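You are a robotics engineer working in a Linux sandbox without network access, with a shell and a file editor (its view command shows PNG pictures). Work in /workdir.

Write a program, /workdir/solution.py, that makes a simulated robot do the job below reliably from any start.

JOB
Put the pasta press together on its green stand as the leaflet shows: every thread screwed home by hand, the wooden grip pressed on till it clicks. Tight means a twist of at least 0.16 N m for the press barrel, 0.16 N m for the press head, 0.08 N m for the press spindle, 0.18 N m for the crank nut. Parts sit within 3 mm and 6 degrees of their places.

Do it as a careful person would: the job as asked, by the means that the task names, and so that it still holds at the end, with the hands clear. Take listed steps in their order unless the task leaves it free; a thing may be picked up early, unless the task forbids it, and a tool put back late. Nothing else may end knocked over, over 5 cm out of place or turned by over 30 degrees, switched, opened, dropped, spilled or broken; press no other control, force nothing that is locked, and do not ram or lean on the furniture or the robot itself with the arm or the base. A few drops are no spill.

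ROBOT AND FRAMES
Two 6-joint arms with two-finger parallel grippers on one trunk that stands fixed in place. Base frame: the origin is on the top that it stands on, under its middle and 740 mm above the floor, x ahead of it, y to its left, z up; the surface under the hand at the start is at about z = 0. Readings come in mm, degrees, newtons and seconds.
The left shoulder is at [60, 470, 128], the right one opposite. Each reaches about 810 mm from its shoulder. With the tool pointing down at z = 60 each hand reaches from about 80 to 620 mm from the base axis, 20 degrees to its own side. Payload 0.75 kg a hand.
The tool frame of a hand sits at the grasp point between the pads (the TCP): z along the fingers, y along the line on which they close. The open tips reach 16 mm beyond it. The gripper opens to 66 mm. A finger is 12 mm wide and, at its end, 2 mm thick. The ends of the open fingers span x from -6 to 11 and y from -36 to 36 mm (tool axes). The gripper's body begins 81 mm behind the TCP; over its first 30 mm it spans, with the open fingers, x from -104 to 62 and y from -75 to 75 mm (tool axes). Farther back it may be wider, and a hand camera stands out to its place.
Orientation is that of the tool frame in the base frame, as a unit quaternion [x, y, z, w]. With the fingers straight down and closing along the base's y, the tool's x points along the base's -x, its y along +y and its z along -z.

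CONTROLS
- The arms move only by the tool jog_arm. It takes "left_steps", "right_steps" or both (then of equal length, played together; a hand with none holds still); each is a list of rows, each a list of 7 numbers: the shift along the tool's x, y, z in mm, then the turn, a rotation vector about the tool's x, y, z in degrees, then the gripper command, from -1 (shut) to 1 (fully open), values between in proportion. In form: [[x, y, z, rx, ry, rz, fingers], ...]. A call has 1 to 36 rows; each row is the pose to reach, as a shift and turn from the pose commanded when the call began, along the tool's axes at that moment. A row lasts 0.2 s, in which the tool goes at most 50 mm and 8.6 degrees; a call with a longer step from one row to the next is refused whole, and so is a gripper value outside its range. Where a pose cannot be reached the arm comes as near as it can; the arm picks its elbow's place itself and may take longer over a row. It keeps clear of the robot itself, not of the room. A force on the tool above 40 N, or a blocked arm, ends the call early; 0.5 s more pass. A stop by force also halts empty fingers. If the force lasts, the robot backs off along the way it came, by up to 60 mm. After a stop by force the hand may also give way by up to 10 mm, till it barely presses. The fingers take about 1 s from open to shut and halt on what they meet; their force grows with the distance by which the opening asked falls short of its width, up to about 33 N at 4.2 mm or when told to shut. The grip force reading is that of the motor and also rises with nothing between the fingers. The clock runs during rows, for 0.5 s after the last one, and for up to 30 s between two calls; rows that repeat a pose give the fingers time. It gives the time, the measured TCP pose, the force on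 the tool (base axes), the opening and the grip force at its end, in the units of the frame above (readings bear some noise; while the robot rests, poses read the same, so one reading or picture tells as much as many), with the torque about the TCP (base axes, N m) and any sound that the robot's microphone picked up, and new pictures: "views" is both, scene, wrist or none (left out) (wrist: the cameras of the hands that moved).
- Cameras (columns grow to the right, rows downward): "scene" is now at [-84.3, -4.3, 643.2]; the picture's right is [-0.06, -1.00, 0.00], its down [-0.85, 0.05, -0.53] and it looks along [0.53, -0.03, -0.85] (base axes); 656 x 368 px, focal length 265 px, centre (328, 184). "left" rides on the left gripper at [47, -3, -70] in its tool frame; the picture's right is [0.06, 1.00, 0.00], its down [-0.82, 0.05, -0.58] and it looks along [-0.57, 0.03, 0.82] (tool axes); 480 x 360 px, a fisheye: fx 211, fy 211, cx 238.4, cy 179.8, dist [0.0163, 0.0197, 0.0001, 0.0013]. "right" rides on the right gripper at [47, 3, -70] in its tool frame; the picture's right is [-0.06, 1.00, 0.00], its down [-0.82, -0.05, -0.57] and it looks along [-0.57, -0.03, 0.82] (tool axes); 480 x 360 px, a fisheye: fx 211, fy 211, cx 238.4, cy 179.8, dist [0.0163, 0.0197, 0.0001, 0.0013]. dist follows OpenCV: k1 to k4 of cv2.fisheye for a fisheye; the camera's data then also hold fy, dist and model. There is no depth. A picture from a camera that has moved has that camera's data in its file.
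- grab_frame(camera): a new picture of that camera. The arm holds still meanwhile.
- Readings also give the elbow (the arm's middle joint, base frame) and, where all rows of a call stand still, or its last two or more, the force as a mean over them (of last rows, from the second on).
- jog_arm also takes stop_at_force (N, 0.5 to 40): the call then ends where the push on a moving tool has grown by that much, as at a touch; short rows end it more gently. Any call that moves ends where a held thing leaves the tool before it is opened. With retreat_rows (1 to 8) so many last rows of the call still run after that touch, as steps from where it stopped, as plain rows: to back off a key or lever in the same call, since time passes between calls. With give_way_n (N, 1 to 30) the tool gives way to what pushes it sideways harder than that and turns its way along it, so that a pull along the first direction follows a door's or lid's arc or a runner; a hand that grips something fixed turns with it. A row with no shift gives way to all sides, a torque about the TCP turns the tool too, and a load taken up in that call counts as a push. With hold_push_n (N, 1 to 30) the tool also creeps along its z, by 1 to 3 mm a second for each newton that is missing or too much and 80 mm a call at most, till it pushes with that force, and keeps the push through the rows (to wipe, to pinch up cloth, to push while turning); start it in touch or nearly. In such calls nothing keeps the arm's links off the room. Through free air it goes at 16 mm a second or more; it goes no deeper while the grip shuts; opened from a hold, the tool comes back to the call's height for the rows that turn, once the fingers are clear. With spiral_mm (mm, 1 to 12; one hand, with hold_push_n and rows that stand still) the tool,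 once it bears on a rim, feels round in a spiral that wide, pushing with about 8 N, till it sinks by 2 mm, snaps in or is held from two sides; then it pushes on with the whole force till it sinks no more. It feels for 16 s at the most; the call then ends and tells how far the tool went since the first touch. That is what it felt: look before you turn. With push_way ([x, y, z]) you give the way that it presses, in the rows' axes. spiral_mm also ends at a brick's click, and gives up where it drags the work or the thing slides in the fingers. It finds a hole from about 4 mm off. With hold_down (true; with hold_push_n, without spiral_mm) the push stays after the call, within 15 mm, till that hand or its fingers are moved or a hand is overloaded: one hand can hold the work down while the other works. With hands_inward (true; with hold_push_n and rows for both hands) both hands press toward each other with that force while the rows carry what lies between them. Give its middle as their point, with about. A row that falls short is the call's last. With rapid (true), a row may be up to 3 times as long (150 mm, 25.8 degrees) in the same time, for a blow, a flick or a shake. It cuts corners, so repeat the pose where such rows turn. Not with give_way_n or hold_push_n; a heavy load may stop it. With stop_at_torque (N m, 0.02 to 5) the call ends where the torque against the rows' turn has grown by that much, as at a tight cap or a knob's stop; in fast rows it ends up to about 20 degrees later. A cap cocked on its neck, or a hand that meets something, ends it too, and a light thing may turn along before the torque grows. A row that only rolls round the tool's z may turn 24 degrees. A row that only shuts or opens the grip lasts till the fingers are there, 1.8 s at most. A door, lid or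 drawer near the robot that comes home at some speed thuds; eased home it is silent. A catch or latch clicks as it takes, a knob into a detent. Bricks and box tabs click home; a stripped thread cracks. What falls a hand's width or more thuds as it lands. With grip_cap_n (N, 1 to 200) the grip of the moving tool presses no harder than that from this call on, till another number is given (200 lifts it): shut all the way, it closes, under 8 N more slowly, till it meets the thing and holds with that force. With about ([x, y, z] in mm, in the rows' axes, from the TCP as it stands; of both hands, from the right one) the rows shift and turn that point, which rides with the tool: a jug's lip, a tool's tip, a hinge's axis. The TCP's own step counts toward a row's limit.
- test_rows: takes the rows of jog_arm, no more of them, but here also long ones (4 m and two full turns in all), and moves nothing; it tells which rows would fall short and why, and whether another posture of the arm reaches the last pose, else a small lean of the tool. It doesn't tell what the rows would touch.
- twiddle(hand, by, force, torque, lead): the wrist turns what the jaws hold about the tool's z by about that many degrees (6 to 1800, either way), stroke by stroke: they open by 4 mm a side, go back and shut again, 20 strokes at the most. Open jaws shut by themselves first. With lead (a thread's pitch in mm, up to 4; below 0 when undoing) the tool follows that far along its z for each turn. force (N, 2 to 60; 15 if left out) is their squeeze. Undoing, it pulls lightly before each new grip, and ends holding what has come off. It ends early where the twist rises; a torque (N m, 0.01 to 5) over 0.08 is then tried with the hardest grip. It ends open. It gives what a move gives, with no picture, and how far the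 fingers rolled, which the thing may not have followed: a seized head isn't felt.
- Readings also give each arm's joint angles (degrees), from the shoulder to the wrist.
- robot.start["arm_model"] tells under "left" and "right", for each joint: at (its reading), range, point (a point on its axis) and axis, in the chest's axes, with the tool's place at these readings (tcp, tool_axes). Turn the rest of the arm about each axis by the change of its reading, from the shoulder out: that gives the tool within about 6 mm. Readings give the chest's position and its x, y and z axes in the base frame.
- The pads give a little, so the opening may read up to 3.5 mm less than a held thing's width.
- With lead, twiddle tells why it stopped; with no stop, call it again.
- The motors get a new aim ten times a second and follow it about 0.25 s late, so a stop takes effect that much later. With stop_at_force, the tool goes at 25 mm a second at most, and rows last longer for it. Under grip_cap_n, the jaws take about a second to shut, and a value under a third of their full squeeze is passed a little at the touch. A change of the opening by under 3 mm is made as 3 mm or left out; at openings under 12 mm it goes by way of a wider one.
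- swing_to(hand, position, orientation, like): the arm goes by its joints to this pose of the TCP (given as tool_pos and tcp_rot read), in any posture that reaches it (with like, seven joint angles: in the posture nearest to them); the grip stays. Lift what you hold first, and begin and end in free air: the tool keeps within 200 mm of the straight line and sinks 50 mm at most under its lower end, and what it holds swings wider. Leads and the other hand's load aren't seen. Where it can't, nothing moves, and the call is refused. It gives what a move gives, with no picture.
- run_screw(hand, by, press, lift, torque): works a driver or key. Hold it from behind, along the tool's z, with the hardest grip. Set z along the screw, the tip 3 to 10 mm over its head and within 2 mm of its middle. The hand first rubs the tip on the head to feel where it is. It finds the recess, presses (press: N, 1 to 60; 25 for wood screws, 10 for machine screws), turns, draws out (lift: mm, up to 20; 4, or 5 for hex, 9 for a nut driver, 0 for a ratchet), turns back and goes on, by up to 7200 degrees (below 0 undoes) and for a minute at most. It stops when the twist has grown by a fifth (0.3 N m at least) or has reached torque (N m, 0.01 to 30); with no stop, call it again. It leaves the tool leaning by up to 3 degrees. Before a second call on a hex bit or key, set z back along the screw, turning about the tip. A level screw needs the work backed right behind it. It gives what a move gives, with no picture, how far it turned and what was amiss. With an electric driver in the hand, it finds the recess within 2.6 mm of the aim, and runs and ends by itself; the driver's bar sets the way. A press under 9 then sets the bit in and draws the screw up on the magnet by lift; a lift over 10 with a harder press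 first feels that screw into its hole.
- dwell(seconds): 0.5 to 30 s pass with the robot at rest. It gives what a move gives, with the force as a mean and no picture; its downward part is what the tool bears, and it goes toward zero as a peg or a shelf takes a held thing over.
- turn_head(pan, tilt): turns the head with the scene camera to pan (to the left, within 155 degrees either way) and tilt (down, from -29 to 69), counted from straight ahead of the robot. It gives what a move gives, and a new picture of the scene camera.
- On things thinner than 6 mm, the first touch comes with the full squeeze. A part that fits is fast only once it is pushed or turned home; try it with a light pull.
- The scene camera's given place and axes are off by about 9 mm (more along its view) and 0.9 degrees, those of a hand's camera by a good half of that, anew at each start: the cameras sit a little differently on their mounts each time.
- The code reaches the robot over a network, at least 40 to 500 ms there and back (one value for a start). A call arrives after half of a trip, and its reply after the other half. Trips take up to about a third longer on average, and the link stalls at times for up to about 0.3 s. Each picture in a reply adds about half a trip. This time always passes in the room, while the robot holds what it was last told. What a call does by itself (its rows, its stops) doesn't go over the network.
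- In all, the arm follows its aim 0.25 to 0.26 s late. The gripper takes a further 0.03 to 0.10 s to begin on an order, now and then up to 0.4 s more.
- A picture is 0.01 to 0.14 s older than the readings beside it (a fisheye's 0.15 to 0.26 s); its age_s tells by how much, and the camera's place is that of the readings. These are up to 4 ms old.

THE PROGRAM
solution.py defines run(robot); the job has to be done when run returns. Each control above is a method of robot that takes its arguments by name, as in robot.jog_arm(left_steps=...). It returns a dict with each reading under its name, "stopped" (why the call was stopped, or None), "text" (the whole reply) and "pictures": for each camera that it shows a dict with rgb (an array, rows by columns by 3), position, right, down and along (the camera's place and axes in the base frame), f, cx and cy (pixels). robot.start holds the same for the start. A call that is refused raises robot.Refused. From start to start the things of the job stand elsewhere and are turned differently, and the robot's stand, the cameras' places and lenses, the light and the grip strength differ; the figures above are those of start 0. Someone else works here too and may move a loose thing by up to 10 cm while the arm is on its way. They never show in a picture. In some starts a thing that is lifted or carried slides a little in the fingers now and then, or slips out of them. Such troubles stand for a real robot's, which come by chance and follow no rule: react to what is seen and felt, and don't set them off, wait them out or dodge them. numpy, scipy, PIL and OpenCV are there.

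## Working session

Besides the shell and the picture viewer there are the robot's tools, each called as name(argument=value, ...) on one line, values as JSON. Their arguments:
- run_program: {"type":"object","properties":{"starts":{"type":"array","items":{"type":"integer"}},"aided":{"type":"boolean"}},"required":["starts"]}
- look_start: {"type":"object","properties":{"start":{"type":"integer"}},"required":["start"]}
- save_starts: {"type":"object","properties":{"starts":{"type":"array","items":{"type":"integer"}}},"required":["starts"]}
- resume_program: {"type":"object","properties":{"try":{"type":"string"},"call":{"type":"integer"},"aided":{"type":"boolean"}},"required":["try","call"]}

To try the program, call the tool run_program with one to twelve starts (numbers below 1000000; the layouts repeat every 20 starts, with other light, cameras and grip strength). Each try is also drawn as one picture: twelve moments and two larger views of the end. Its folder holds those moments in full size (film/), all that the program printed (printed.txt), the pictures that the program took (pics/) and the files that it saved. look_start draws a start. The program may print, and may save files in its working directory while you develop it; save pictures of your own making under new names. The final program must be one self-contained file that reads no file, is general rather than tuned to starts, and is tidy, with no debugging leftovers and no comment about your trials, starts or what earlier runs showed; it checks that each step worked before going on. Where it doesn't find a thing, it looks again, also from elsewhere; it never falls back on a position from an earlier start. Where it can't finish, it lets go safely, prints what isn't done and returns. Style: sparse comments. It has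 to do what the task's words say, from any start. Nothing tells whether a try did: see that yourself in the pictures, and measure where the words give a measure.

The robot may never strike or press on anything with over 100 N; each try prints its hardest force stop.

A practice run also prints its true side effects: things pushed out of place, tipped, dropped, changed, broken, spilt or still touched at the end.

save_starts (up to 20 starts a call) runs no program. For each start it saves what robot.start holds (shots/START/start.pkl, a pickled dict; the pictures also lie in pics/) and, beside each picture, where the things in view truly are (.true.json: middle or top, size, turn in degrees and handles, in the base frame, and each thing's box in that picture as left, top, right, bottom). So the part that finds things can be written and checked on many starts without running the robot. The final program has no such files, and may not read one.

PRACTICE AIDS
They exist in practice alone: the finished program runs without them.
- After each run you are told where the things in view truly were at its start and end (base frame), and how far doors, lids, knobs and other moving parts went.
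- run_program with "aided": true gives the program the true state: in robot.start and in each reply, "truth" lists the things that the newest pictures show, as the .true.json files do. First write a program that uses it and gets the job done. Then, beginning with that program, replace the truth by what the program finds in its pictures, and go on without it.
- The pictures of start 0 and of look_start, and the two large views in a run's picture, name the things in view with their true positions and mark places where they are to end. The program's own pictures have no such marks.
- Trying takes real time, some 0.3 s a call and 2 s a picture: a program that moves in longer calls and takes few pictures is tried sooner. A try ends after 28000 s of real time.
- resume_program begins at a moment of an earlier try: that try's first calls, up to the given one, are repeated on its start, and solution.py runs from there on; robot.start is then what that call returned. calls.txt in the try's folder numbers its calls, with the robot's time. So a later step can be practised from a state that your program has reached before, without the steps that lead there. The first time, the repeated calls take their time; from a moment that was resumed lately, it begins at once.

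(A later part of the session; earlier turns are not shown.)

run_program(starts=[1012,1033,1034,1035,1036,1037,1038,1039,1040,1041,1042,1043])

```text
start 1012: the program ran to its end; ended at 1440 s after 684 calls; force stops 0; side effects: none; picture: runs/072_start1012/film.png
truly, at the start (base frame, mm): spaghetti die middle [425.0, 201.0, 8.0], turned 12.0 degrees; blue piston middle [431.0, 76.0, 31.0], turned 0.0 degrees; press crank middle [310.0, -228.0, 17.0], turned -79.0 degrees; press barrel middle [360.0, 354.0, 27.0], turned 71.0 degrees; press head middle [154.0, 35.0, 17.0], turned 176.0 degrees; press spindle middle [168.0, 212.0, 13.0], turned 126.0 degrees; crank nut middle [482.0, -41.0, 7.0], turned 66.0 degrees; wooden crank grip middle [222.0, -112.0, 12.0], turned -63.0 degrees; spindle holder middle [370.0, -70.0, 16.0], turned -90.0 degrees; pasta press leaflet middle [615.0, 62.0, 133.0], turned -89.0 degrees
truly, at the end (base frame, mm): press crank middle [310.0, 45.0, 246.0], turned -74.0 degrees; press barrel middle [300.0, 80.0, 136.0], turned -11.0 degrees; press head middle [300.0, 80.0, 194.0], turned -167.0 degrees; press spindle middle [300.0, 80.0, 212.0], turned 16.0 degrees; crank nut middle [300.0, 80.0, 248.0], turned 54.0 degrees; wooden crank grip middle [321.0, 7.0, 267.0], turned -106.0 degrees; spindle holder middle [370.0, -70.0, 16.0], turned -90.0 degrees
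Setback: the spindle is not where it was.
Setback: something is in the way of the crank.
The pasta press is put together.

start 1033: the program ran to its end; ended at 1285 s after 578 calls; force stops 0; side effects: none; picture: runs/072_start1033/film.png
truly, at the start (base frame, mm): spaghetti die middle [315.0, 231.0, 8.0], turned 102.0 degrees; blue piston middle [413.0, 117.0, 31.0], turned -52.0 degrees; press crank middle [268.0, -269.0, 17.0], turned -172.0 degrees; press barrel middle [428.0, 1.0, 27.0], turned -59.0 degrees; press head middle [184.0, 26.0, 17.0], turned 180.0 degrees; press spindle middle [442.0, -109.0, 13.0], turned 144.0 degrees; crank nut middle [455.0, -289.0, 7.0], turned 5.0 degrees; wooden crank grip middle [124.0, -93.0, 12.0], turned -2.0 degrees; spindle holder middle [370.0, -170.0, 16.0], turned -90.0 degrees; pasta press leaflet middle [608.0, -39.0, 133.0], turned -92.0 degrees
truly, at the end (base frame, mm): press crank middle [329.0, 2.0, 246.0], turned 37.0 degrees; press barrel middle [300.0, -20.0, 136.0], turned -33.0 degrees; press head middle [300.0, -20.0, 194.0], turned -149.0 degrees; press spindle middle [300.0, -20.0, 212.0], turned -142.0 degrees; crank nut middle [300.0, -20.0, 248.0], turned -18.0 degrees; wooden crank grip middle [360.0, 26.0, 267.0], turned -89.0 degrees; spindle holder middle [370.0, -170.0, 16.0], turned -90.0 degrees
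Setback: the barrel is not where it was.
Setback: the nut slipped out of the fingers.
The pasta press is put together.

start 1034: the program ran to its end; ended at 1829 s after 672 calls; force stops 0; side effects: none; picture: runs/072_start1034/film.png
truly, at the start (base frame, mm): spaghetti die middle [244.0, 242.0, 8.0], turned -169.0 degrees; blue piston middle [65.0, 61.0, 31.0], turned -93.0 degrees; press crank middle [146.0, -41.0, 17.0], turned 145.0 degrees; press barrel middle [248.0, 324.0, 27.0], turned 180.0 degrees; press head middle [349.0, 221.0, 17.0], turned -87.0 degrees; press spindle middle [166.0, 66.0, 13.0], turned -147.0 degrees; crank nut middle [402.0, -187.0, 7.0], turned 160.0 degrees; wooden crank grip middle [424.0, -240.0, 12.0], turned -1.0 degrees; spindle holder middle [370.0, -120.0, 16.0], turned -90.0 degrees; pasta press leaflet middle [605.0, 61.0, 133.0], turned -89.0 degrees
truly, at the end (base frame, mm): press crank middle [314.0, -4.0, 246.0], turned -68.0 degrees; press barrel middle [300.0, 30.0, 136.0], turned 58.0 degrees; press head middle [300.0, 30.0, 194.0], turned -136.0 degrees; press spindle middle [300.0, 30.0, 212.0], turned -68.0 degrees; crank nut middle [300.0, 30.0, 248.0], turned 67.0 degrees; wooden crank grip middle [328.0, -41.0, 267.0], turned -106.0 degrees; spindle holder middle [370.0, -120.0, 16.0], turned -90.0 degrees
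Setback: the barrel slipped out of the fingers.
Setback: the spindle is not where it was.
Setback: the spindle is not where it was.
The pasta press is put together.

start 1035: the program ran to its end; ended at 1332 s after 577 calls; force stops 0; side effects: none; picture: runs/072_start1035/film.png
truly, at the start (base frame, mm): spaghetti die middle [430.0, 111.0, 8.0], turned 112.0 degrees; blue piston middle [118.0, 223.0, 31.0], turned -95.0 degrees; press crank middle [134.0, -123.0, 17.0], turned 54.0 degrees; press barrel middle [349.0, 445.0, 27.0], turned 103.0 degrees; press head middle [153.0, 82.0, 17.0], turned 153.0 degrees; press spindle middle [237.0, 304.0, 13.0], turned -76.0 degrees; wooden crank grip middle [405.0, -219.0, 12.0], turned -5.0 degrees; spindle holder middle [370.0, -20.0, 16.0], turned -90.0 degrees; pasta press leaflet middle [578.0, 133.0, 133.0], turned -92.0 degrees
truly, at the end (base frame, mm): press crank middle [313.0, 96.0, 246.0], turned -69.0 degrees; press barrel middle [300.0, 130.0, 136.0], turned -99.0 degrees; press head middle [300.0, 130.0, 194.0], turned 162.0 degrees; press spindle middle [300.0, 130.0, 212.0], turned 113.0 degrees; crank nut middle [300.0, 130.0, 248.0], turned 46.0 degrees; wooden crank grip middle [327.0, 59.0, 267.0], turned -100.0 degrees
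The pasta press is put together.

start 1036: the program ran to its end; ended at 1389 s after 605 calls; force stops 0; side effects: none; picture: runs/072_start1036/film.png
truly, at the start (base frame, mm): spaghetti die middle [185.0, 126.0, 8.0], turned -51.0 degrees; blue piston middle [334.0, 158.0, 31.0], turned 129.0 degrees; press crank middle [103.0, -225.0, 17.0], turned -76.0 degrees; press barrel middle [135.0, -50.0, 27.0], turned 119.0 degrees; press head middle [273.0, 233.0, 17.0], turned 2.0 degrees; press spindle middle [247.0, -257.0, 13.0], turned -157.0 degrees; crank nut middle [442.0, -32.0, 7.0], turned -48.0 degrees; wooden crank grip middle [235.0, -166.0, 12.0], turned 165.0 degrees; spindle holder middle [370.0, -170.0, 16.0], turned -90.0 degrees; pasta press leaflet middle [600.0, -120.0, 133.0], turned -94.0 degrees
truly, at the end (base frame, mm): press crank middle [308.0, -55.0, 246.0], turned -77.0 degrees; press barrel middle [300.0, -20.0, 136.0], turned 118.0 degrees; press head middle [300.0, -20.0, 194.0], turned 30.0 degrees; press spindle middle [300.0, -20.0, 212.0], turned 14.0 degrees; crank nut middle [300.0, -20.0, 248.0], turned -70.0 degrees; wooden crank grip middle [317.0, -94.0, 267.0], turned -97.0 degrees; spindle holder middle [370.0, -170.0, 16.0], turned -90.0 degrees
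The pasta press is put together.

start 1037: the program ran to its end; ended at 1195 s after 554 calls; force stops 0; side effects: none; picture: runs/072_start1037/film.png
truly, at the start (base frame, mm): spaghetti die middle [126.0, -28.0, 8.0], turned 75.0 degrees; blue piston middle [217.0, 324.0, 31.0], turned -149.0 degrees; press crank middle [213.0, -205.0, 17.0], turned -76.0 degrees; press barrel middle [340.0, 248.0, 27.0], turned -142.0 degrees; press head middle [105.0, 156.0, 17.0], turned -30.0 degrees; press spindle middle [263.0, -355.0, 13.0], turned 143.0 degrees; crank nut middle [185.0, -11.0, 7.0], turned 69.0 degrees; wooden crank grip middle [407.0, -294.0, 12.0], turned 169.0 degrees; pasta press leaflet middle [541.0, 85.0, 133.0], turned -91.0 degrees; spindle holder middle [370.0, -120.0, 16.0], turned -90.0 degrees
truly, at the end (base frame, mm): press crank middle [298.0, -6.0, 246.0], turned -94.0 degrees; press barrel middle [300.0, 30.0, 136.0], turned -15.0 degrees; press head middle [300.0, 30.0, 194.0], turned -41.0 degrees; press spindle middle [300.0, 30.0, 212.0], turned 87.0 degrees; crank nut middle [300.0, 30.0, 248.0], turned 14.0 degrees; wooden crank grip middle [295.0, -46.0, 267.0], turned -118.0 degrees; spindle holder middle [370.0, -120.0, 16.0], turned -90.0 degrees
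The pasta press is put together.

start 1038: the program ran to its end; ended at 1309 s after 616 calls; force stops 0; side effects: none; picture: runs/072_start1038/film.png
truly, at the start (base frame, mm): spaghetti die middle [292.0, 173.0, 8.0], turned -112.0 degrees; blue piston middle [151.0, 231.0, 31.0], turned -161.0 degrees; press crank middle [221.0, 79.0, 17.0], turned 155.0 degrees; press barrel middle [289.0, 284.0, 27.0], turned 17.0 degrees; press head middle [241.0, -23.0, 17.0], turned 117.0 degrees; press spindle middle [261.0, -297.0, 13.0], turned -6.0 degrees; crank nut middle [365.0, 139.0, 7.0], turned -134.0 degrees; wooden crank grip middle [495.0, -172.0, 12.0], turned 175.0 degrees; spindle holder middle [420.0, -170.0, 16.0], turned -90.0 degrees; pasta press leaflet middle [646.0, -60.0, 133.0], turned -87.0 degrees
truly, at the end (base frame, mm): press crank middle [384.0, -7.0, 246.0], turned 21.0 degrees; press barrel middle [350.0, -20.0, 136.0], turned -14.0 degrees; press head middle [350.0, -20.0, 194.0], turned 85.0 degrees; press spindle middle [350.0, -20.0, 212.0], turned 21.0 degrees; crank nut middle [350.0, -20.0, 248.0], turned -51.0 degrees; wooden crank grip middle [421.0, 7.0, 267.0], turned 118.0 degrees; spindle holder middle [420.0, -170.0, 16.0], turned -90.0 degrees
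The pasta press is put together.

start 1039: the program ran to its end; ended at 1384 s after 624 calls; force stops 0; side effects: none; picture: runs/072_start1039/film.png
truly, at the start (base frame, mm): spaghetti die middle [278.0, 111.0, 8.0], turned 75.0 degrees; blue piston middle [193.0, -75.0, 31.0], turned -20.0 degrees; press crank middle [465.0, 22.0, 17.0], turned 112.0 degrees; press barrel middle [431.0, 154.0, 27.0], turned -76.0 degrees; press head middle [158.0, 153.0, 17.0], turned -108.0 degrees; press spindle middle [426.0, -98.0, 12.0], turned -19.0 degrees; crank nut middle [234.0, -308.0, 7.0], turned 57.0 degrees; wooden crank grip middle [216.0, -153.0, 12.0], turned 68.0 degrees; spindle holder middle [420.0, -170.0, 16.0], turned -90.0 degrees; pasta press leaflet middle [623.0, 25.0, 133.0], turned -93.0 degrees
truly, at the end (base frame, mm): press crank middle [349.0, 16.0, 246.0], turned 91.0 degrees; press barrel middle [350.0, -20.0, 136.0], turned -20.0 degrees; press head middle [350.0, -20.0, 194.0], turned -130.0 degrees; press spindle middle [350.0, -20.0, 212.0], turned 92.0 degrees; crank nut middle [350.0, -20.0, 248.0], turned -48.0 degrees; wooden crank grip middle [349.0, 56.0, 267.0], turned 137.0 degrees; spindle holder middle [421.0, -171.0, 16.0], turned -91.0 degrees
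The pasta press is put together.

start 1040: the program ran to its end; ended at 1311 s after 594 calls; force stops 0; side effects: none; picture: runs/072_start1040/film.png
truly, at the start (base frame, mm): spaghetti die middle [434.0, 326.0, 8.0], turned 26.0 degrees; blue piston middle [279.0, 239.0, 31.0], turned -145.0 degrees; press crank middle [485.0, -53.0, 17.0], turned -72.0 degrees; press barrel middle [202.0, 147.0, 27.0], turned 4.0 degrees; press head middle [200.0, -122.0, 17.0], turned 103.0 degrees; press spindle middle [467.0, 89.0, 13.0], turned -24.0 degrees; crank nut middle [429.0, -314.0, 7.0], turned 126.0 degrees; wooden crank grip middle [187.0, -266.0, 12.0], turned 170.0 degrees; spindle holder middle [420.0, -170.0, 16.0], turned -90.0 degrees; pasta press leaflet middle [641.0, -103.0, 133.0], turned -88.0 degrees
truly, at the end (base frame, mm): press crank middle [359.0, 15.0, 246.0], turned 75.0 degrees; press barrel middle [350.0, -20.0, 136.0], turned -13.0 degrees; press head middle [350.0, -20.0, 194.0], turned 120.0 degrees; press spindle middle [350.0, -20.0, 212.0], turned 76.0 degrees; crank nut middle [350.0, -20.0, 248.0], turned 96.0 degrees; wooden crank grip middle [369.0, 53.0, 267.0], turned -115.0 degrees; spindle holder middle [420.0, -170.0, 16.0], turned -90.0 degrees
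The pasta press is put together.

start 1041: the program ran to its end; ended at 1560 s after 588 calls; force stops 0; side effects: none; picture: runs/072_start1041/film.png
truly, at the start (base frame, mm): spaghetti die middle [367.0, 308.0, 8.0], turned 45.0 degrees; blue piston middle [239.0, -33.0, 31.0], turned -123.0 degrees; press crank middle [97.0, -129.0, 17.0], turned -97.0 degrees; press barrel middle [486.0, 39.0, 27.0], turned -167.0 degrees; press head middle [226.0, 132.0, 17.0], turned 117.0 degrees; press spindle middle [219.0, -219.0, 13.0], turned 117.0 degrees; crank nut middle [520.0, -179.0, 7.0], turned -18.0 degrees; wooden crank grip middle [291.0, -210.0, 12.0], turned 73.0 degrees; spindle holder middle [420.0, -70.0, 16.0], turned -90.0 degrees; pasta press leaflet middle [664.0, -10.0, 133.0], turned -90.0 degrees
truly, at the end (base frame, mm): press crank middle [344.0, 44.0, 246.0], turned -100.0 degrees; press barrel middle [350.0, 80.0, 136.0], turned 92.0 degrees; press head middle [350.0, 80.0, 194.0], turned 122.0 degrees; press spindle middle [350.0, 80.0, 212.0], turned 81.0 degrees; crank nut middle [350.0, 80.0, 248.0], turned 47.0 degrees; wooden crank grip middle [337.0, 5.0, 267.0], turned -136.0 degrees
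The pasta press is put together.

start 1042: the program ran to its end; ended at 1275 s after 575 calls; force stops 0; side effects: none; picture: runs/072_start1042/film.png
truly, at the start (base frame, mm): spaghetti die middle [334.0, -194.0, 8.0], turned 149.0 degrees; blue piston middle [387.0, 290.0, 31.0], turned -100.0 degrees; press crank middle [139.0, -44.0, 17.0], turned 32.0 degrees; press barrel middle [413.0, 133.0, 27.0], turned -166.0 degrees; press head middle [133.0, 230.0, 17.0], turned 157.0 degrees; press spindle middle [293.0, 156.0, 13.0], turned 58.0 degrees; crank nut middle [537.0, -203.0, 7.0], turned 82.0 degrees; wooden crank grip middle [115.0, -127.0, 12.0], turned -92.0 degrees; spindle holder middle [420.0, -170.0, 16.0], turned -90.0 degrees; pasta press leaflet middle [612.0, 80.0, 133.0], turned -83.0 degrees
truly, at the end (base frame, mm): press crank middle [379.0, 2.0, 246.0], turned 37.0 degrees; press barrel middle [350.0, -20.0, 136.0], turned 2.0 degrees; press head middle [350.0, -20.0, 194.0], turned -75.0 degrees; press spindle middle [350.0, -20.0, 212.0], turned -52.0 degrees; crank nut middle [350.0, -20.0, 248.0], turned 84.0 degrees; wooden crank grip middle [411.0, 26.0, 267.0], turned -117.0 degrees; spindle holder middle [420.0, -170.0, 16.0], turned -90.0 degrees
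The pasta press is put together.

start 1043: the program ran to its end; ended at 1322 s after 609 calls; force stops 0; side effects: none; picture: runs/072_start1043/film.png
truly, at the start (base frame, mm): spaghetti die middle [101.0, 27.0, 8.0], turned 102.0 degrees; blue piston middle [245.0, 131.0, 31.0], turned 92.0 degrees; press crank middle [396.0, -296.0, 17.0], turned -37.0 degrees; press barrel middle [381.0, 187.0, 27.0], turned 4.0 degrees; press head middle [237.0, 215.0, 17.0], turned 19.0 degrees; press spindle middle [325.0, -161.0, 13.0], turned 158.0 degrees; crank nut middle [449.0, 55.0, 7.0], turned -21.0 degrees; wooden crank grip middle [225.0, 44.0, 12.0], turned 55.0 degrees; spindle holder middle [420.0, -120.0, 16.0], turned -90.0 degrees; pasta press leaflet middle [580.0, -43.0, 133.0], turned -90.0 degrees
truly, at the end (base frame, mm): press crank middle [357.0, -6.0, 246.0], turned -79.0 degrees; press barrel middle [350.0, 30.0, 136.0], turned -12.0 degrees; press head middle [350.0, 30.0, 194.0], turned -23.0 degrees; press spindle middle [350.0, 30.0, 212.0], turned 12.0 degrees; crank nut middle [350.0, 30.0, 248.0], turned 38.0 degrees; wooden crank grip middle [365.0, -44.0, 267.0], turned 133.0 degrees; spindle holder middle [420.0, -120.0, 16.0], turned -90.0 degrees
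The pasta press is put together.
```

```bash
cd /workdir; cmp solution.py dev/old/solution_072.py && echo same
```

```text
same
```

run_program(starts=[1044,1045,1046,1047,1048,1049,1050,1051,1052,1053,1054,1055])

```text
start 1044: the program ran to its end; ended at 1372 s after 564 calls; force stops 0; side effects: none; picture: runs/073_start1044/film.png
truly, at the start (base frame, mm): spaghetti die middle [281.0, -65.0, 8.0], turned 70.0 degrees; blue piston middle [148.0, 136.0, 31.0], turned -120.0 degrees; press crank middle [346.0, -197.0, 17.0], turned -12.0 degrees; press barrel middle [315.0, 345.0, 27.0], turned 86.0 degrees; press head middle [117.0, 55.0, 17.0], turned 171.0 degrees; press spindle middle [196.0, 215.0, 13.0], turned -17.0 degrees; crank nut middle [418.0, 196.0, 7.0], turned 63.0 degrees; wooden crank grip middle [376.0, -99.0, 12.0], turned 51.0 degrees; spindle holder middle [370.0, -20.0, 16.0], turned -90.0 degrees; pasta press leaflet middle [578.0, 143.0, 133.0], turned -89.0 degrees
truly, at the end (base frame, mm): press crank middle [312.0, 96.0, 246.0], turned -70.0 degrees; press barrel middle [300.0, 130.0, 136.0], turned -11.0 degrees; press head middle [300.0, 130.0, 194.0], turned -134.0 degrees; press spindle middle [300.0, 130.0, 212.0], turned -69.0 degrees; crank nut middle [300.0, 130.0, 248.0], turned 92.0 degrees; wooden crank grip middle [326.0, 58.0, 267.0], turned 94.0 degrees; pasta press leaflet middle [578.0, 143.0, 133.0], turned -89.0 degrees
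The pasta press is put together.

start 1045: the program ran to its end; ended at 1292 s after 574 calls; force stops 0; side effects: none; picture: runs/073_start1045/film.png
truly, at the start (base frame, mm): spaghetti die middle [191.0, 168.0, 8.0], turned 167.0 degrees; blue piston middle [294.0, 189.0, 31.0], turned -146.0 degrees; press crank middle [151.0, -24.0, 17.0], turned -37.0 degrees; press barrel middle [436.0, 55.0, 27.0], turned -145.0 degrees; press head middle [273.0, 284.0, 17.0], turned 4.0 degrees; press spindle middle [16.0, -137.0, 13.0], turned 64.0 degrees; crank nut middle [302.0, -161.0, 7.0], turned 149.0 degrees; wooden crank grip middle [349.0, -255.0, 12.0], turned -164.0 degrees; spindle holder middle [370.0, -170.0, 16.0], turned -90.0 degrees; pasta press leaflet middle [614.0, -3.0, 133.0], turned -90.0 degrees
truly, at the end (base frame, mm): press crank middle [331.0, 0.0, 246.0], turned 33.0 degrees; press barrel middle [300.0, -20.0, 136.0], turned -116.0 degrees; press head middle [300.0, -20.0, 194.0], turned 15.0 degrees; press spindle middle [300.0, -20.0, 212.0], turned 33.0 degrees; crank nut middle [300.0, -20.0, 248.0], turned 165.0 degrees; wooden crank grip middle [364.0, 21.0, 267.0], turned -102.0 degrees; spindle holder middle [370.0, -170.0, 16.0], turned -90.0 degrees
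The pasta press is put together.

start 1046: the program ran to its end; ended at 1389 s after 646 calls; force stops 0; side effects: none; picture: runs/073_start1046/film.png
truly, at the start (base frame, mm): spaghetti die middle [424.0, 350.0, 8.0], turned -139.0 degrees; blue piston middle [120.0, 139.0, 31.0], turned -180.0 degrees; press crank middle [196.0, 36.0, 17.0], turned 108.0 degrees; press barrel middle [492.0, 89.0, 27.0], turned -7.0 degrees; press head middle [402.0, 254.0, 17.0], turned -120.0 degrees; press spindle middle [294.0, -186.0, 13.0], turned -151.0 degrees; crank nut middle [409.0, -195.0, 7.0], turned 39.0 degrees; wooden crank grip middle [518.0, -302.0, 12.0], turned -32.0 degrees
truly, at the end (base frame, mm): press crank middle [350.0, -7.0, 246.0], turned -90.0 degrees; press barrel middle [350.0, 30.0, 136.0], turned 9.0 degrees; press head middle [350.0, 30.0, 194.0], turned -161.0 degrees; press spindle middle [350.0, 30.0, 212.0], turned 91.0 degrees; crank nut middle [350.0, 30.0, 248.0], turned 146.0 degrees; wooden crank grip middle [350.0, -46.0, 267.0], turned -127.0 degrees; spindle holder middle [420.0, -120.0, 16.0], turned -90.0 degrees
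Setback: the nut slipped out of the fingers.
The pasta press is put together.

start 1047: the program ran to its end; ended at 1364 s after 586 calls; force stops 0; side effects: none; picture: runs/073_start1047/film.png
truly, at the start (base frame, mm): spaghetti die middle [93.0, 8.0, 8.0], turned 107.0 degrees; blue piston middle [245.0, -40.0, 31.0], turned -175.0 degrees; press crank middle [480.0, -325.0, 17.0], turned -164.0 degrees; press barrel middle [477.0, 68.0, 27.0], turned -79.0 degrees; press head middle [283.0, 317.0, 17.0], turned -108.0 degrees; press spindle middle [450.0, -38.0, 13.0], turned -148.0 degrees; crank nut middle [256.0, -117.0, 7.0], turned -113.0 degrees; wooden crank grip middle [264.0, -191.0, 12.0], turned -135.0 degrees; spindle holder middle [420.0, -170.0, 16.0], turned -90.0 degrees; pasta press leaflet middle [650.0, 47.0, 133.0], turned -91.0 degrees
truly, at the end (base frame, mm): press crank middle [374.0, 7.0, 246.0], turned 49.0 degrees; press barrel middle [350.0, -20.0, 136.0], turned -113.0 degrees; press head middle [350.0, -20.0, 194.0], turned 118.0 degrees; press spindle middle [350.0, -20.0, 212.0], turned 50.0 degrees; crank nut middle [350.0, -20.0, 248.0], turned -97.0 degrees; wooden crank grip middle [400.0, 37.0, 267.0], turned -107.0 degrees; spindle holder middle [420.0, -170.0, 16.0], turned -90.0 degrees
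The pasta press is put together.

start 1048: the program ran to its end; ended at 1372 s after 585 calls; force stops 0; side effects: none; picture: runs/073_start1048/film.png
truly, at the start (base frame, mm): spaghetti die middle [351.0, 193.0, 8.0], turned 178.0 degrees; blue piston middle [193.0, 78.0, 31.0], turned 158.0 degrees; press crank middle [218.0, -142.0, 17.0], turned -39.0 degrees; press barrel middle [412.0, 309.0, 27.0], turned 179.0 degrees; press head middle [122.0, -60.0, 17.0], turned -4.0 degrees; press spindle middle [140.0, -248.0, 13.0], turned 133.0 degrees; crank nut middle [263.0, -252.0, 7.0], turned -75.0 degrees; wooden crank grip middle [436.0, -107.0, 12.0], turned 168.0 degrees; pasta press leaflet middle [603.0, -41.0, 133.0], turned -93.0 degrees; spindle holder middle [370.0, -170.0, 16.0], turned -90.0 degrees
truly, at the end (base frame, mm): press crank middle [326.0, -45.0, 246.0], turned -45.0 degrees; press barrel middle [300.0, -20.0, 136.0], turned -18.0 degrees; press head middle [300.0, -20.0, 194.0], turned 47.0 degrees; press spindle middle [300.0, -20.0, 212.0], turned 46.0 degrees; crank nut middle [300.0, -20.0, 248.0], turned -51.0 degrees; wooden crank grip middle [354.0, -73.0, 267.0], turned 143.0 degrees; spindle holder middle [370.0, -170.0, 16.0], turned -90.0 degrees
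Setback: the piston is not where it was.
The pasta press is put together.

start 1049: the program ran to its end; ended at 1281 s after 557 calls; force stops 0; side effects: none; picture: runs/073_start1049/film.png
truly, at the start (base frame, mm): spaghetti die middle [413.0, 121.0, 8.0], turned -66.0 degrees; blue piston middle [327.0, 252.0, 31.0], turned 19.0 degrees; press crank middle [224.0, -106.0, 17.0], turned -31.0 degrees; press barrel middle [398.0, 354.0, 27.0], turned -122.0 degrees; press head middle [180.0, 298.0, 17.0], turned -81.0 degrees; press spindle middle [146.0, 122.0, 13.0], turned -136.0 degrees; crank nut middle [288.0, -214.0, 7.0], turned 107.0 degrees; wooden crank grip middle [185.0, 32.0, 12.0], turned 124.0 degrees; spindle holder middle [370.0, -70.0, 16.0], turned -90.0 degrees; pasta press leaflet middle [582.0, 53.0, 133.0], turned -87.0 degrees
truly, at the end (base frame, mm): press crank middle [290.0, 45.0, 246.0], turned -106.0 degrees; press barrel middle [300.0, 80.0, 136.0], turned 29.0 degrees; press head middle [300.0, 80.0, 194.0], turned 163.0 degrees; press spindle middle [300.0, 80.0, 212.0], turned -105.0 degrees; crank nut middle [300.0, 80.0, 248.0], turned 47.0 degrees; wooden crank grip middle [279.0, 7.0, 267.0], turned -159.0 degrees; spindle holder middle [370.0, -70.0, 16.0], turned -90.0 degrees
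Setback: the nut is not where it was.
The pasta press is put together.

start 1050: the program ran to its end; ended at 1264 s after 563 calls; force stops 0; side effects: none; picture: runs/073_start1050/film.png
truly, at the start (base frame, mm): spaghetti die middle [257.0, 251.0, 8.0], turned -59.0 degrees; blue piston middle [228.0, 103.0, 31.0], turned -38.0 degrees; press crank middle [131.0, -120.0, 17.0], turned 97.0 degrees; press barrel middle [104.0, 220.0, 27.0], turned -160.0 degrees; press head middle [436.0, 272.0, 17.0], turned -60.0 degrees; press spindle middle [474.0, 22.0, 13.0], turned 84.0 degrees; crank nut middle [451.0, 149.0, 7.0], turned 123.0 degrees; wooden crank grip middle [391.0, -183.0, 12.0], turned 117.0 degrees; pasta press leaflet middle [645.0, 74.0, 133.0], turned -89.0 degrees; spindle holder middle [420.0, -70.0, 16.0], turned -90.0 degrees
truly, at the end (base frame, mm): press crank middle [383.0, 65.0, 246.0], turned -25.0 degrees; press barrel middle [350.0, 80.0, 136.0], turned -9.0 degrees; press head middle [350.0, 80.0, 194.0], turned -83.0 degrees; press spindle middle [350.0, 80.0, 212.0], turned 65.0 degrees; crank nut middle [350.0, 80.0, 248.0], turned -176.0 degrees; wooden crank grip middle [419.0, 48.0, 267.0], turned -128.0 degrees
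The pasta press is put together.

start 1051: the program ran to its end; ended at 1449 s after 662 calls; force stops 0; side effects: none; picture: runs/073_start1051/film.png
truly, at the start (base frame, mm): spaghetti die middle [182.0, 326.0, 8.0], turned -134.0 degrees; blue piston middle [350.0, 166.0, 31.0], turned 125.0 degrees; press crank middle [141.0, 75.0, 17.0], turned -60.0 degrees; press barrel middle [186.0, 214.0, 27.0], turned 90.0 degrees; press head middle [422.0, 27.0, 17.0], turned -37.0 degrees; press spindle middle [358.0, 269.0, 13.0], turned -131.0 degrees; crank nut middle [231.0, -122.0, 7.0], turned 42.0 degrees; wooden crank grip middle [351.0, -223.0, 12.0], turned 141.0 degrees; spindle holder middle [370.0, -120.0, 16.0], turned -90.0 degrees; pasta press leaflet middle [586.0, 62.0, 133.0], turned -93.0 degrees
truly, at the end (base frame, mm): press crank middle [311.0, -5.0, 246.0], turned -73.0 degrees; press barrel middle [300.0, 30.0, 136.0], turned -18.0 degrees; press head middle [300.0, 30.0, 194.0], turned -4.0 degrees; press spindle middle [300.0, 30.0, 212.0], turned -72.0 degrees; crank nut middle [300.0, 30.0, 248.0], turned 40.0 degrees; wooden crank grip middle [322.0, -43.0, 267.0], turned -115.0 degrees; spindle holder middle [370.0, -120.0, 16.0], turned -90.0 degrees
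Setback: the head slipped out of the fingers.
The pasta press is put together.

start 1052: the program ran to its end; ended at 1417 s after 673 calls; force stops 0; side effects: none; picture: runs/073_start1052/film.png
truly, at the start (base frame, mm): spaghetti die middle [425.0, 201.0, 8.0], turned 12.0 degrees; blue piston middle [431.0, 76.0, 31.0], turned 0.0 degrees; press crank middle [310.0, -228.0, 17.0], turned -79.0 degrees; press barrel middle [360.0, 354.0, 27.0], turned 71.0 degrees; press head middle [154.0, 35.0, 17.0], turned 176.0 degrees; press spindle middle [168.0, 212.0, 13.0], turned 126.0 degrees; crank nut middle [482.0, -41.0, 7.0], turned 66.0 degrees; wooden crank grip middle [222.0, -112.0, 12.0], turned -63.0 degrees; spindle holder middle [370.0, -70.0, 16.0], turned -90.0 degrees; pasta press leaflet middle [615.0, 62.0, 133.0], turned -89.0 degrees
truly, at the end (base frame, mm): press crank middle [309.0, 45.0, 246.0], turned -75.0 degrees; press barrel middle [300.0, 80.0, 136.0], turned -14.0 degrees; press head middle [300.0, 80.0, 194.0], turned -167.0 degrees; press spindle middle [300.0, 80.0, 212.0], turned -74.0 degrees; crank nut middle [300.0, 80.0, 248.0], turned 47.0 degrees; wooden crank grip middle [320.0, 7.0, 267.0], turned -121.0 degrees; spindle holder middle [370.0, -70.0, 16.0], turned -90.0 degrees
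Setback: the spindle is not where it was.
The pasta press is put together.

start 1053: the program ran to its end; ended at 1347 s after 612 calls; force stops 0; side effects: none; picture: runs/073_start1053/film.png
truly, at the start (base frame, mm): spaghetti die middle [315.0, 231.0, 8.0], turned 102.0 degrees; blue piston middle [413.0, 117.0, 31.0], turned -52.0 degrees; press crank middle [268.0, -269.0, 17.0], turned -172.0 degrees; press barrel middle [428.0, 1.0, 27.0], turned -59.0 degrees; press head middle [184.0, 26.0, 17.0], turned 180.0 degrees; press spindle middle [442.0, -109.0, 13.0], turned 144.0 degrees; crank nut middle [455.0, -289.0, 7.0], turned 5.0 degrees; wooden crank grip middle [124.0, -93.0, 12.0], turned -2.0 degrees; spindle holder middle [370.0, -170.0, 16.0], turned -90.0 degrees; pasta press leaflet middle [608.0, -39.0, 133.0], turned -92.0 degrees
truly, at the end (base frame, mm): press crank middle [324.0, 7.0, 246.0], turned 48.0 degrees; press barrel middle [300.0, -20.0, 136.0], turned -102.0 degrees; press head middle [300.0, -20.0, 194.0], turned -162.0 degrees; press spindle middle [300.0, -20.0, 212.0], turned 49.0 degrees; crank nut middle [300.0, -20.0, 248.0], turned 60.0 degrees; wooden crank grip middle [351.0, 36.0, 267.0], turned -96.0 degrees; spindle holder middle [370.0, -170.0, 16.0], turned -90.0 degrees
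Setback: the spindle is not where it was.
The pasta press is put together.

start 1054: the program ran to its end; ended at 1408 s after 585 calls; force stops 0; side effects: none; picture: runs/073_start1054/film.png
truly, at the start (base frame, mm): spaghetti die middle [244.0, 242.0, 8.0], turned -169.0 degrees; blue piston middle [65.0, 61.0, 31.0], turned -93.0 degrees; press crank middle [146.0, -41.0, 17.0], turned 145.0 degrees; press barrel middle [248.0, 324.0, 27.0], turned 180.0 degrees; press head middle [349.0, 221.0, 17.0], turned -87.0 degrees; press spindle middle [166.0, 66.0, 13.0], turned -147.0 degrees; crank nut middle [402.0, -187.0, 7.0], turned 160.0 degrees; wooden crank grip middle [424.0, -240.0, 12.0], turned -1.0 degrees; spindle holder middle [370.0, -120.0, 16.0], turned -90.0 degrees; pasta press leaflet middle [605.0, 61.0, 133.0], turned -89.0 degrees
truly, at the end (base frame, mm): press crank middle [314.0, -4.0, 246.0], turned -67.0 degrees; press barrel middle [300.0, 30.0, 136.0], turned -26.0 degrees; press head middle [300.0, 30.0, 194.0], turned -134.0 degrees; press spindle middle [300.0, 30.0, 212.0], turned -66.0 degrees; crank nut middle [300.0, 30.0, 248.0], turned 125.0 degrees; wooden crank grip middle [329.0, -40.0, 267.0], turned -150.0 degrees; spindle holder middle [370.0, -120.0, 16.0], turned -90.0 degrees
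The pasta press is put together.

start 1055: the program ran to its end; ended at 1410 s after 584 calls; force stops 0; side effects: none; picture: runs/073_start1055/film.png
truly, at the start (base frame, mm): spaghetti die middle [430.0, 111.0, 8.0], turned 112.0 degrees; blue piston middle [117.0, 223.0, 31.0], turned -95.0 degrees; press crank middle [134.0, -123.0, 17.0], turned 54.0 degrees; press barrel middle [349.0, 445.0, 27.0], turned 103.0 degrees; press head middle [153.0, 82.0, 17.0], turned 153.0 degrees; press spindle middle [237.0, 304.0, 13.0], turned -76.0 degrees; crank nut middle [41.0, 88.0, 7.0], turned -78.0 degrees; wooden crank grip middle [405.0, -219.0, 12.0], turned -5.0 degrees; pasta press leaflet middle [578.0, 133.0, 133.0], turned -92.0 degrees; spindle holder middle [370.0, -20.0, 16.0], turned -90.0 degrees
truly, at the end (base frame, mm): press crank middle [293.0, 94.0, 246.0], turned -101.0 degrees; press barrel middle [300.0, 130.0, 136.0], turned -8.0 degrees; press head middle [300.0, 130.0, 194.0], turned 159.0 degrees; press spindle middle [300.0, 130.0, 212.0], turned 80.0 degrees; crank nut middle [300.0, 130.0, 248.0], turned 41.0 degrees; wooden crank grip middle [286.0, 55.0, 267.0], turned -116.0 degrees
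Setback: the crank slipped out of the fingers.
The pasta press is put together.
```

```bash
cd /workdir; cmp solution.py dev/old/solution_072.py && cmp solution.py runs/073_start1055/solution.py && echo "final file = the one that ran"; grep -nE "open\(|pickle|truth|DEV|debug|sys\.path|/workdir" solution.py; grep -n "#" solution.py | cut -c1-150; cat runs/07[23]_*/printed.txt | sort | uniq -c; echo slips: $(grep -l slipped runs/07[23]_*/printed.txt | cut -d/ -f2); echo moved: $(grep -l "not where" runs/07[23]_*/printed.txt | cut -d/ -f2); python3 - <<'EOF'
from PIL import Image, ImageDraw
import glob
runs=sorted(glob.glob('runs/07[23]_*'))
W,H=400,250
S=Image.new('RGB',(W*4,H*6))
for i,r in enumerate(runs):
    im=Image.open(sorted(glob.glob(r+'/film/*'))[-1]).convert('RGB').resize((W,H),Image.LANCZOS)
    ImageDraw.Draw(im).text((4,2),r[-4:],fill=(255,255,0)); S.paste(im,((i%4)*W,(i//4)*H))
S.save('v/ends.png')
EOF
```

```text
final file = the one that ran
23:# ---------------------------------------------------------------- poses and kinematics
151:# ---------------------------------------------------------------- shapes, for seeing and for keeping clear
352:# ---------------------------------------------------------------- pictures
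498:# ---------------------------------------------------------------- finding things
500:# Each loose thing's colour, and the ways it comes to rest, as pitch or (pitch, roll): the usual one first.
717:# ---------------------------------------------------------------- calibration
719:# Likely sizes of an arm's errors: joint offsets, the camera mount's shift and turn, the base's shift.
753:# ---------------------------------------------------------------- motion
1010:        # Grow random branches from both ends until two of them can be joined.
1082:# ---------------------------------------------------------------- looking round
1158:        poses['leaflet'] = frame((440, 0, 0))  # Keeps the hands off the table's far part until the leaflet is found.
1306:# ---------------------------------------------------------------- picking up and putting down
1311:# Where the pads take a part, as (width, height up its axis): when it stands, when it lies, and if need be.
1323:# Ways to set a part down, as pitch or (pitch, roll), from which it tips over into its usual one.
1326:# The tool's pose in the part's frame, the width held, the fingers' lean from the part's axis, their opening before.
1368:        if azimuth == 0 or name == 'crank':  # A round part is the same from every side.
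1641:# ---------------------------------------------------------------- putting the press together
1643:# In the leaflet's order. Heights of each part's foot: where it meets its seat, where it has surely gone in, where the
1644:# hand lets go of it, where it then rests, and at home; and the parts that show where the seat is.
1657:# Turns from where a thread takes to where it is home, and the twist that counts as tight.
1660:# Offsets tried when a part does not find its seat: along the fingers' heading, and across it.
      1 Setback: something is in the way of the crank.
      1 Setback: the barrel is not where it was.
      1 Setback: the barrel slipped out of the fingers.
      1 Setback: the crank slipped out of the fingers.
      1 Setback: the head slipped out of the fingers.
      1 Setback: the nut is not where it was.
      2 Setback: the nut slipped out of the fingers.
      1 Setback: the piston is not where it was.
      5 Setback: the spindle is not where it was.
     24 The pasta press is put together.
slips: 072_start1033 072_start1034 073_start1046 073_start1051 073_start1055
moved: 072_start1012 072_start1033 072_start1034 073_start1048 073_start1049 073_start1052 073_start1053
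```

View /workdir/v/ends.png

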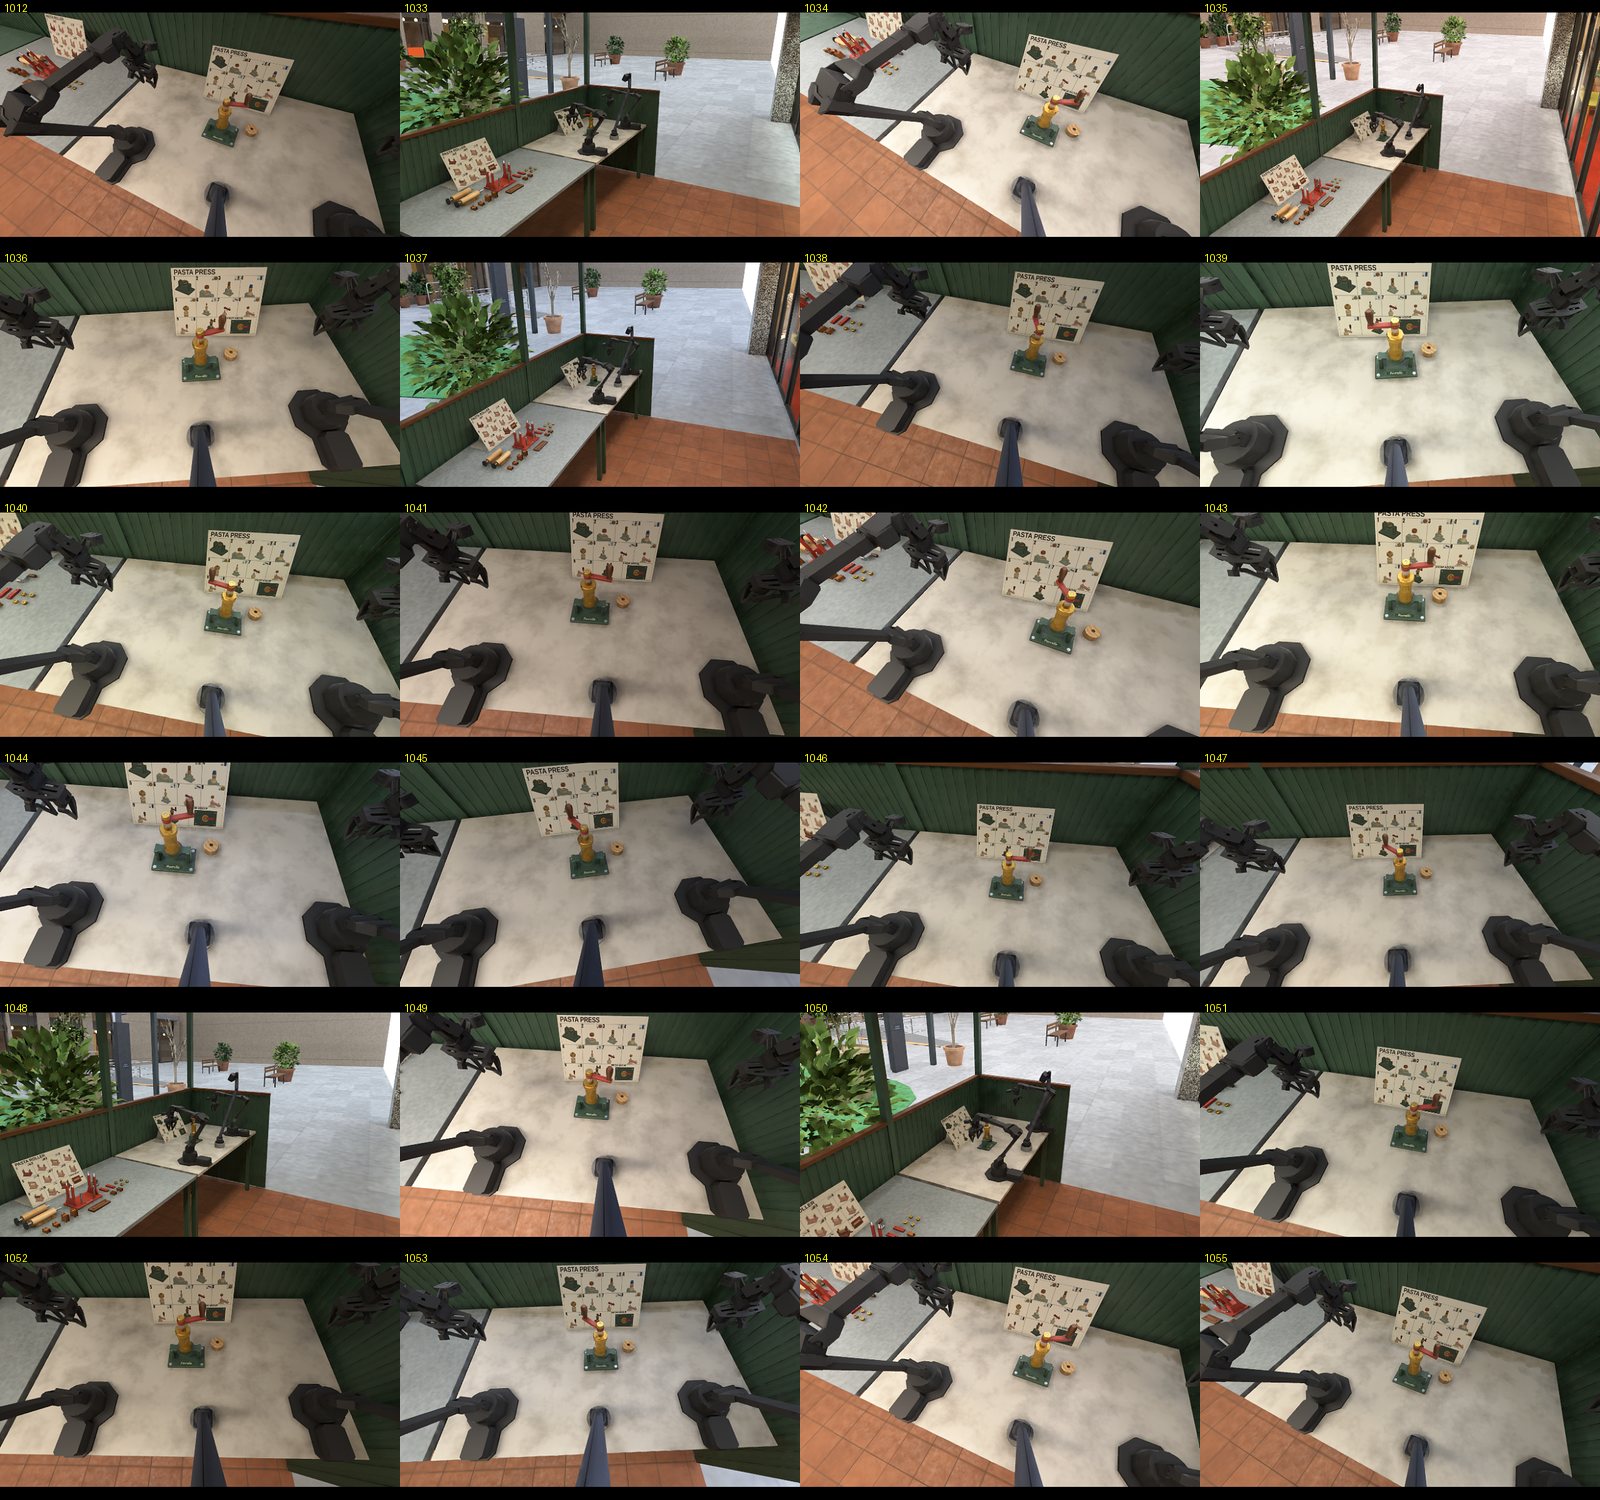

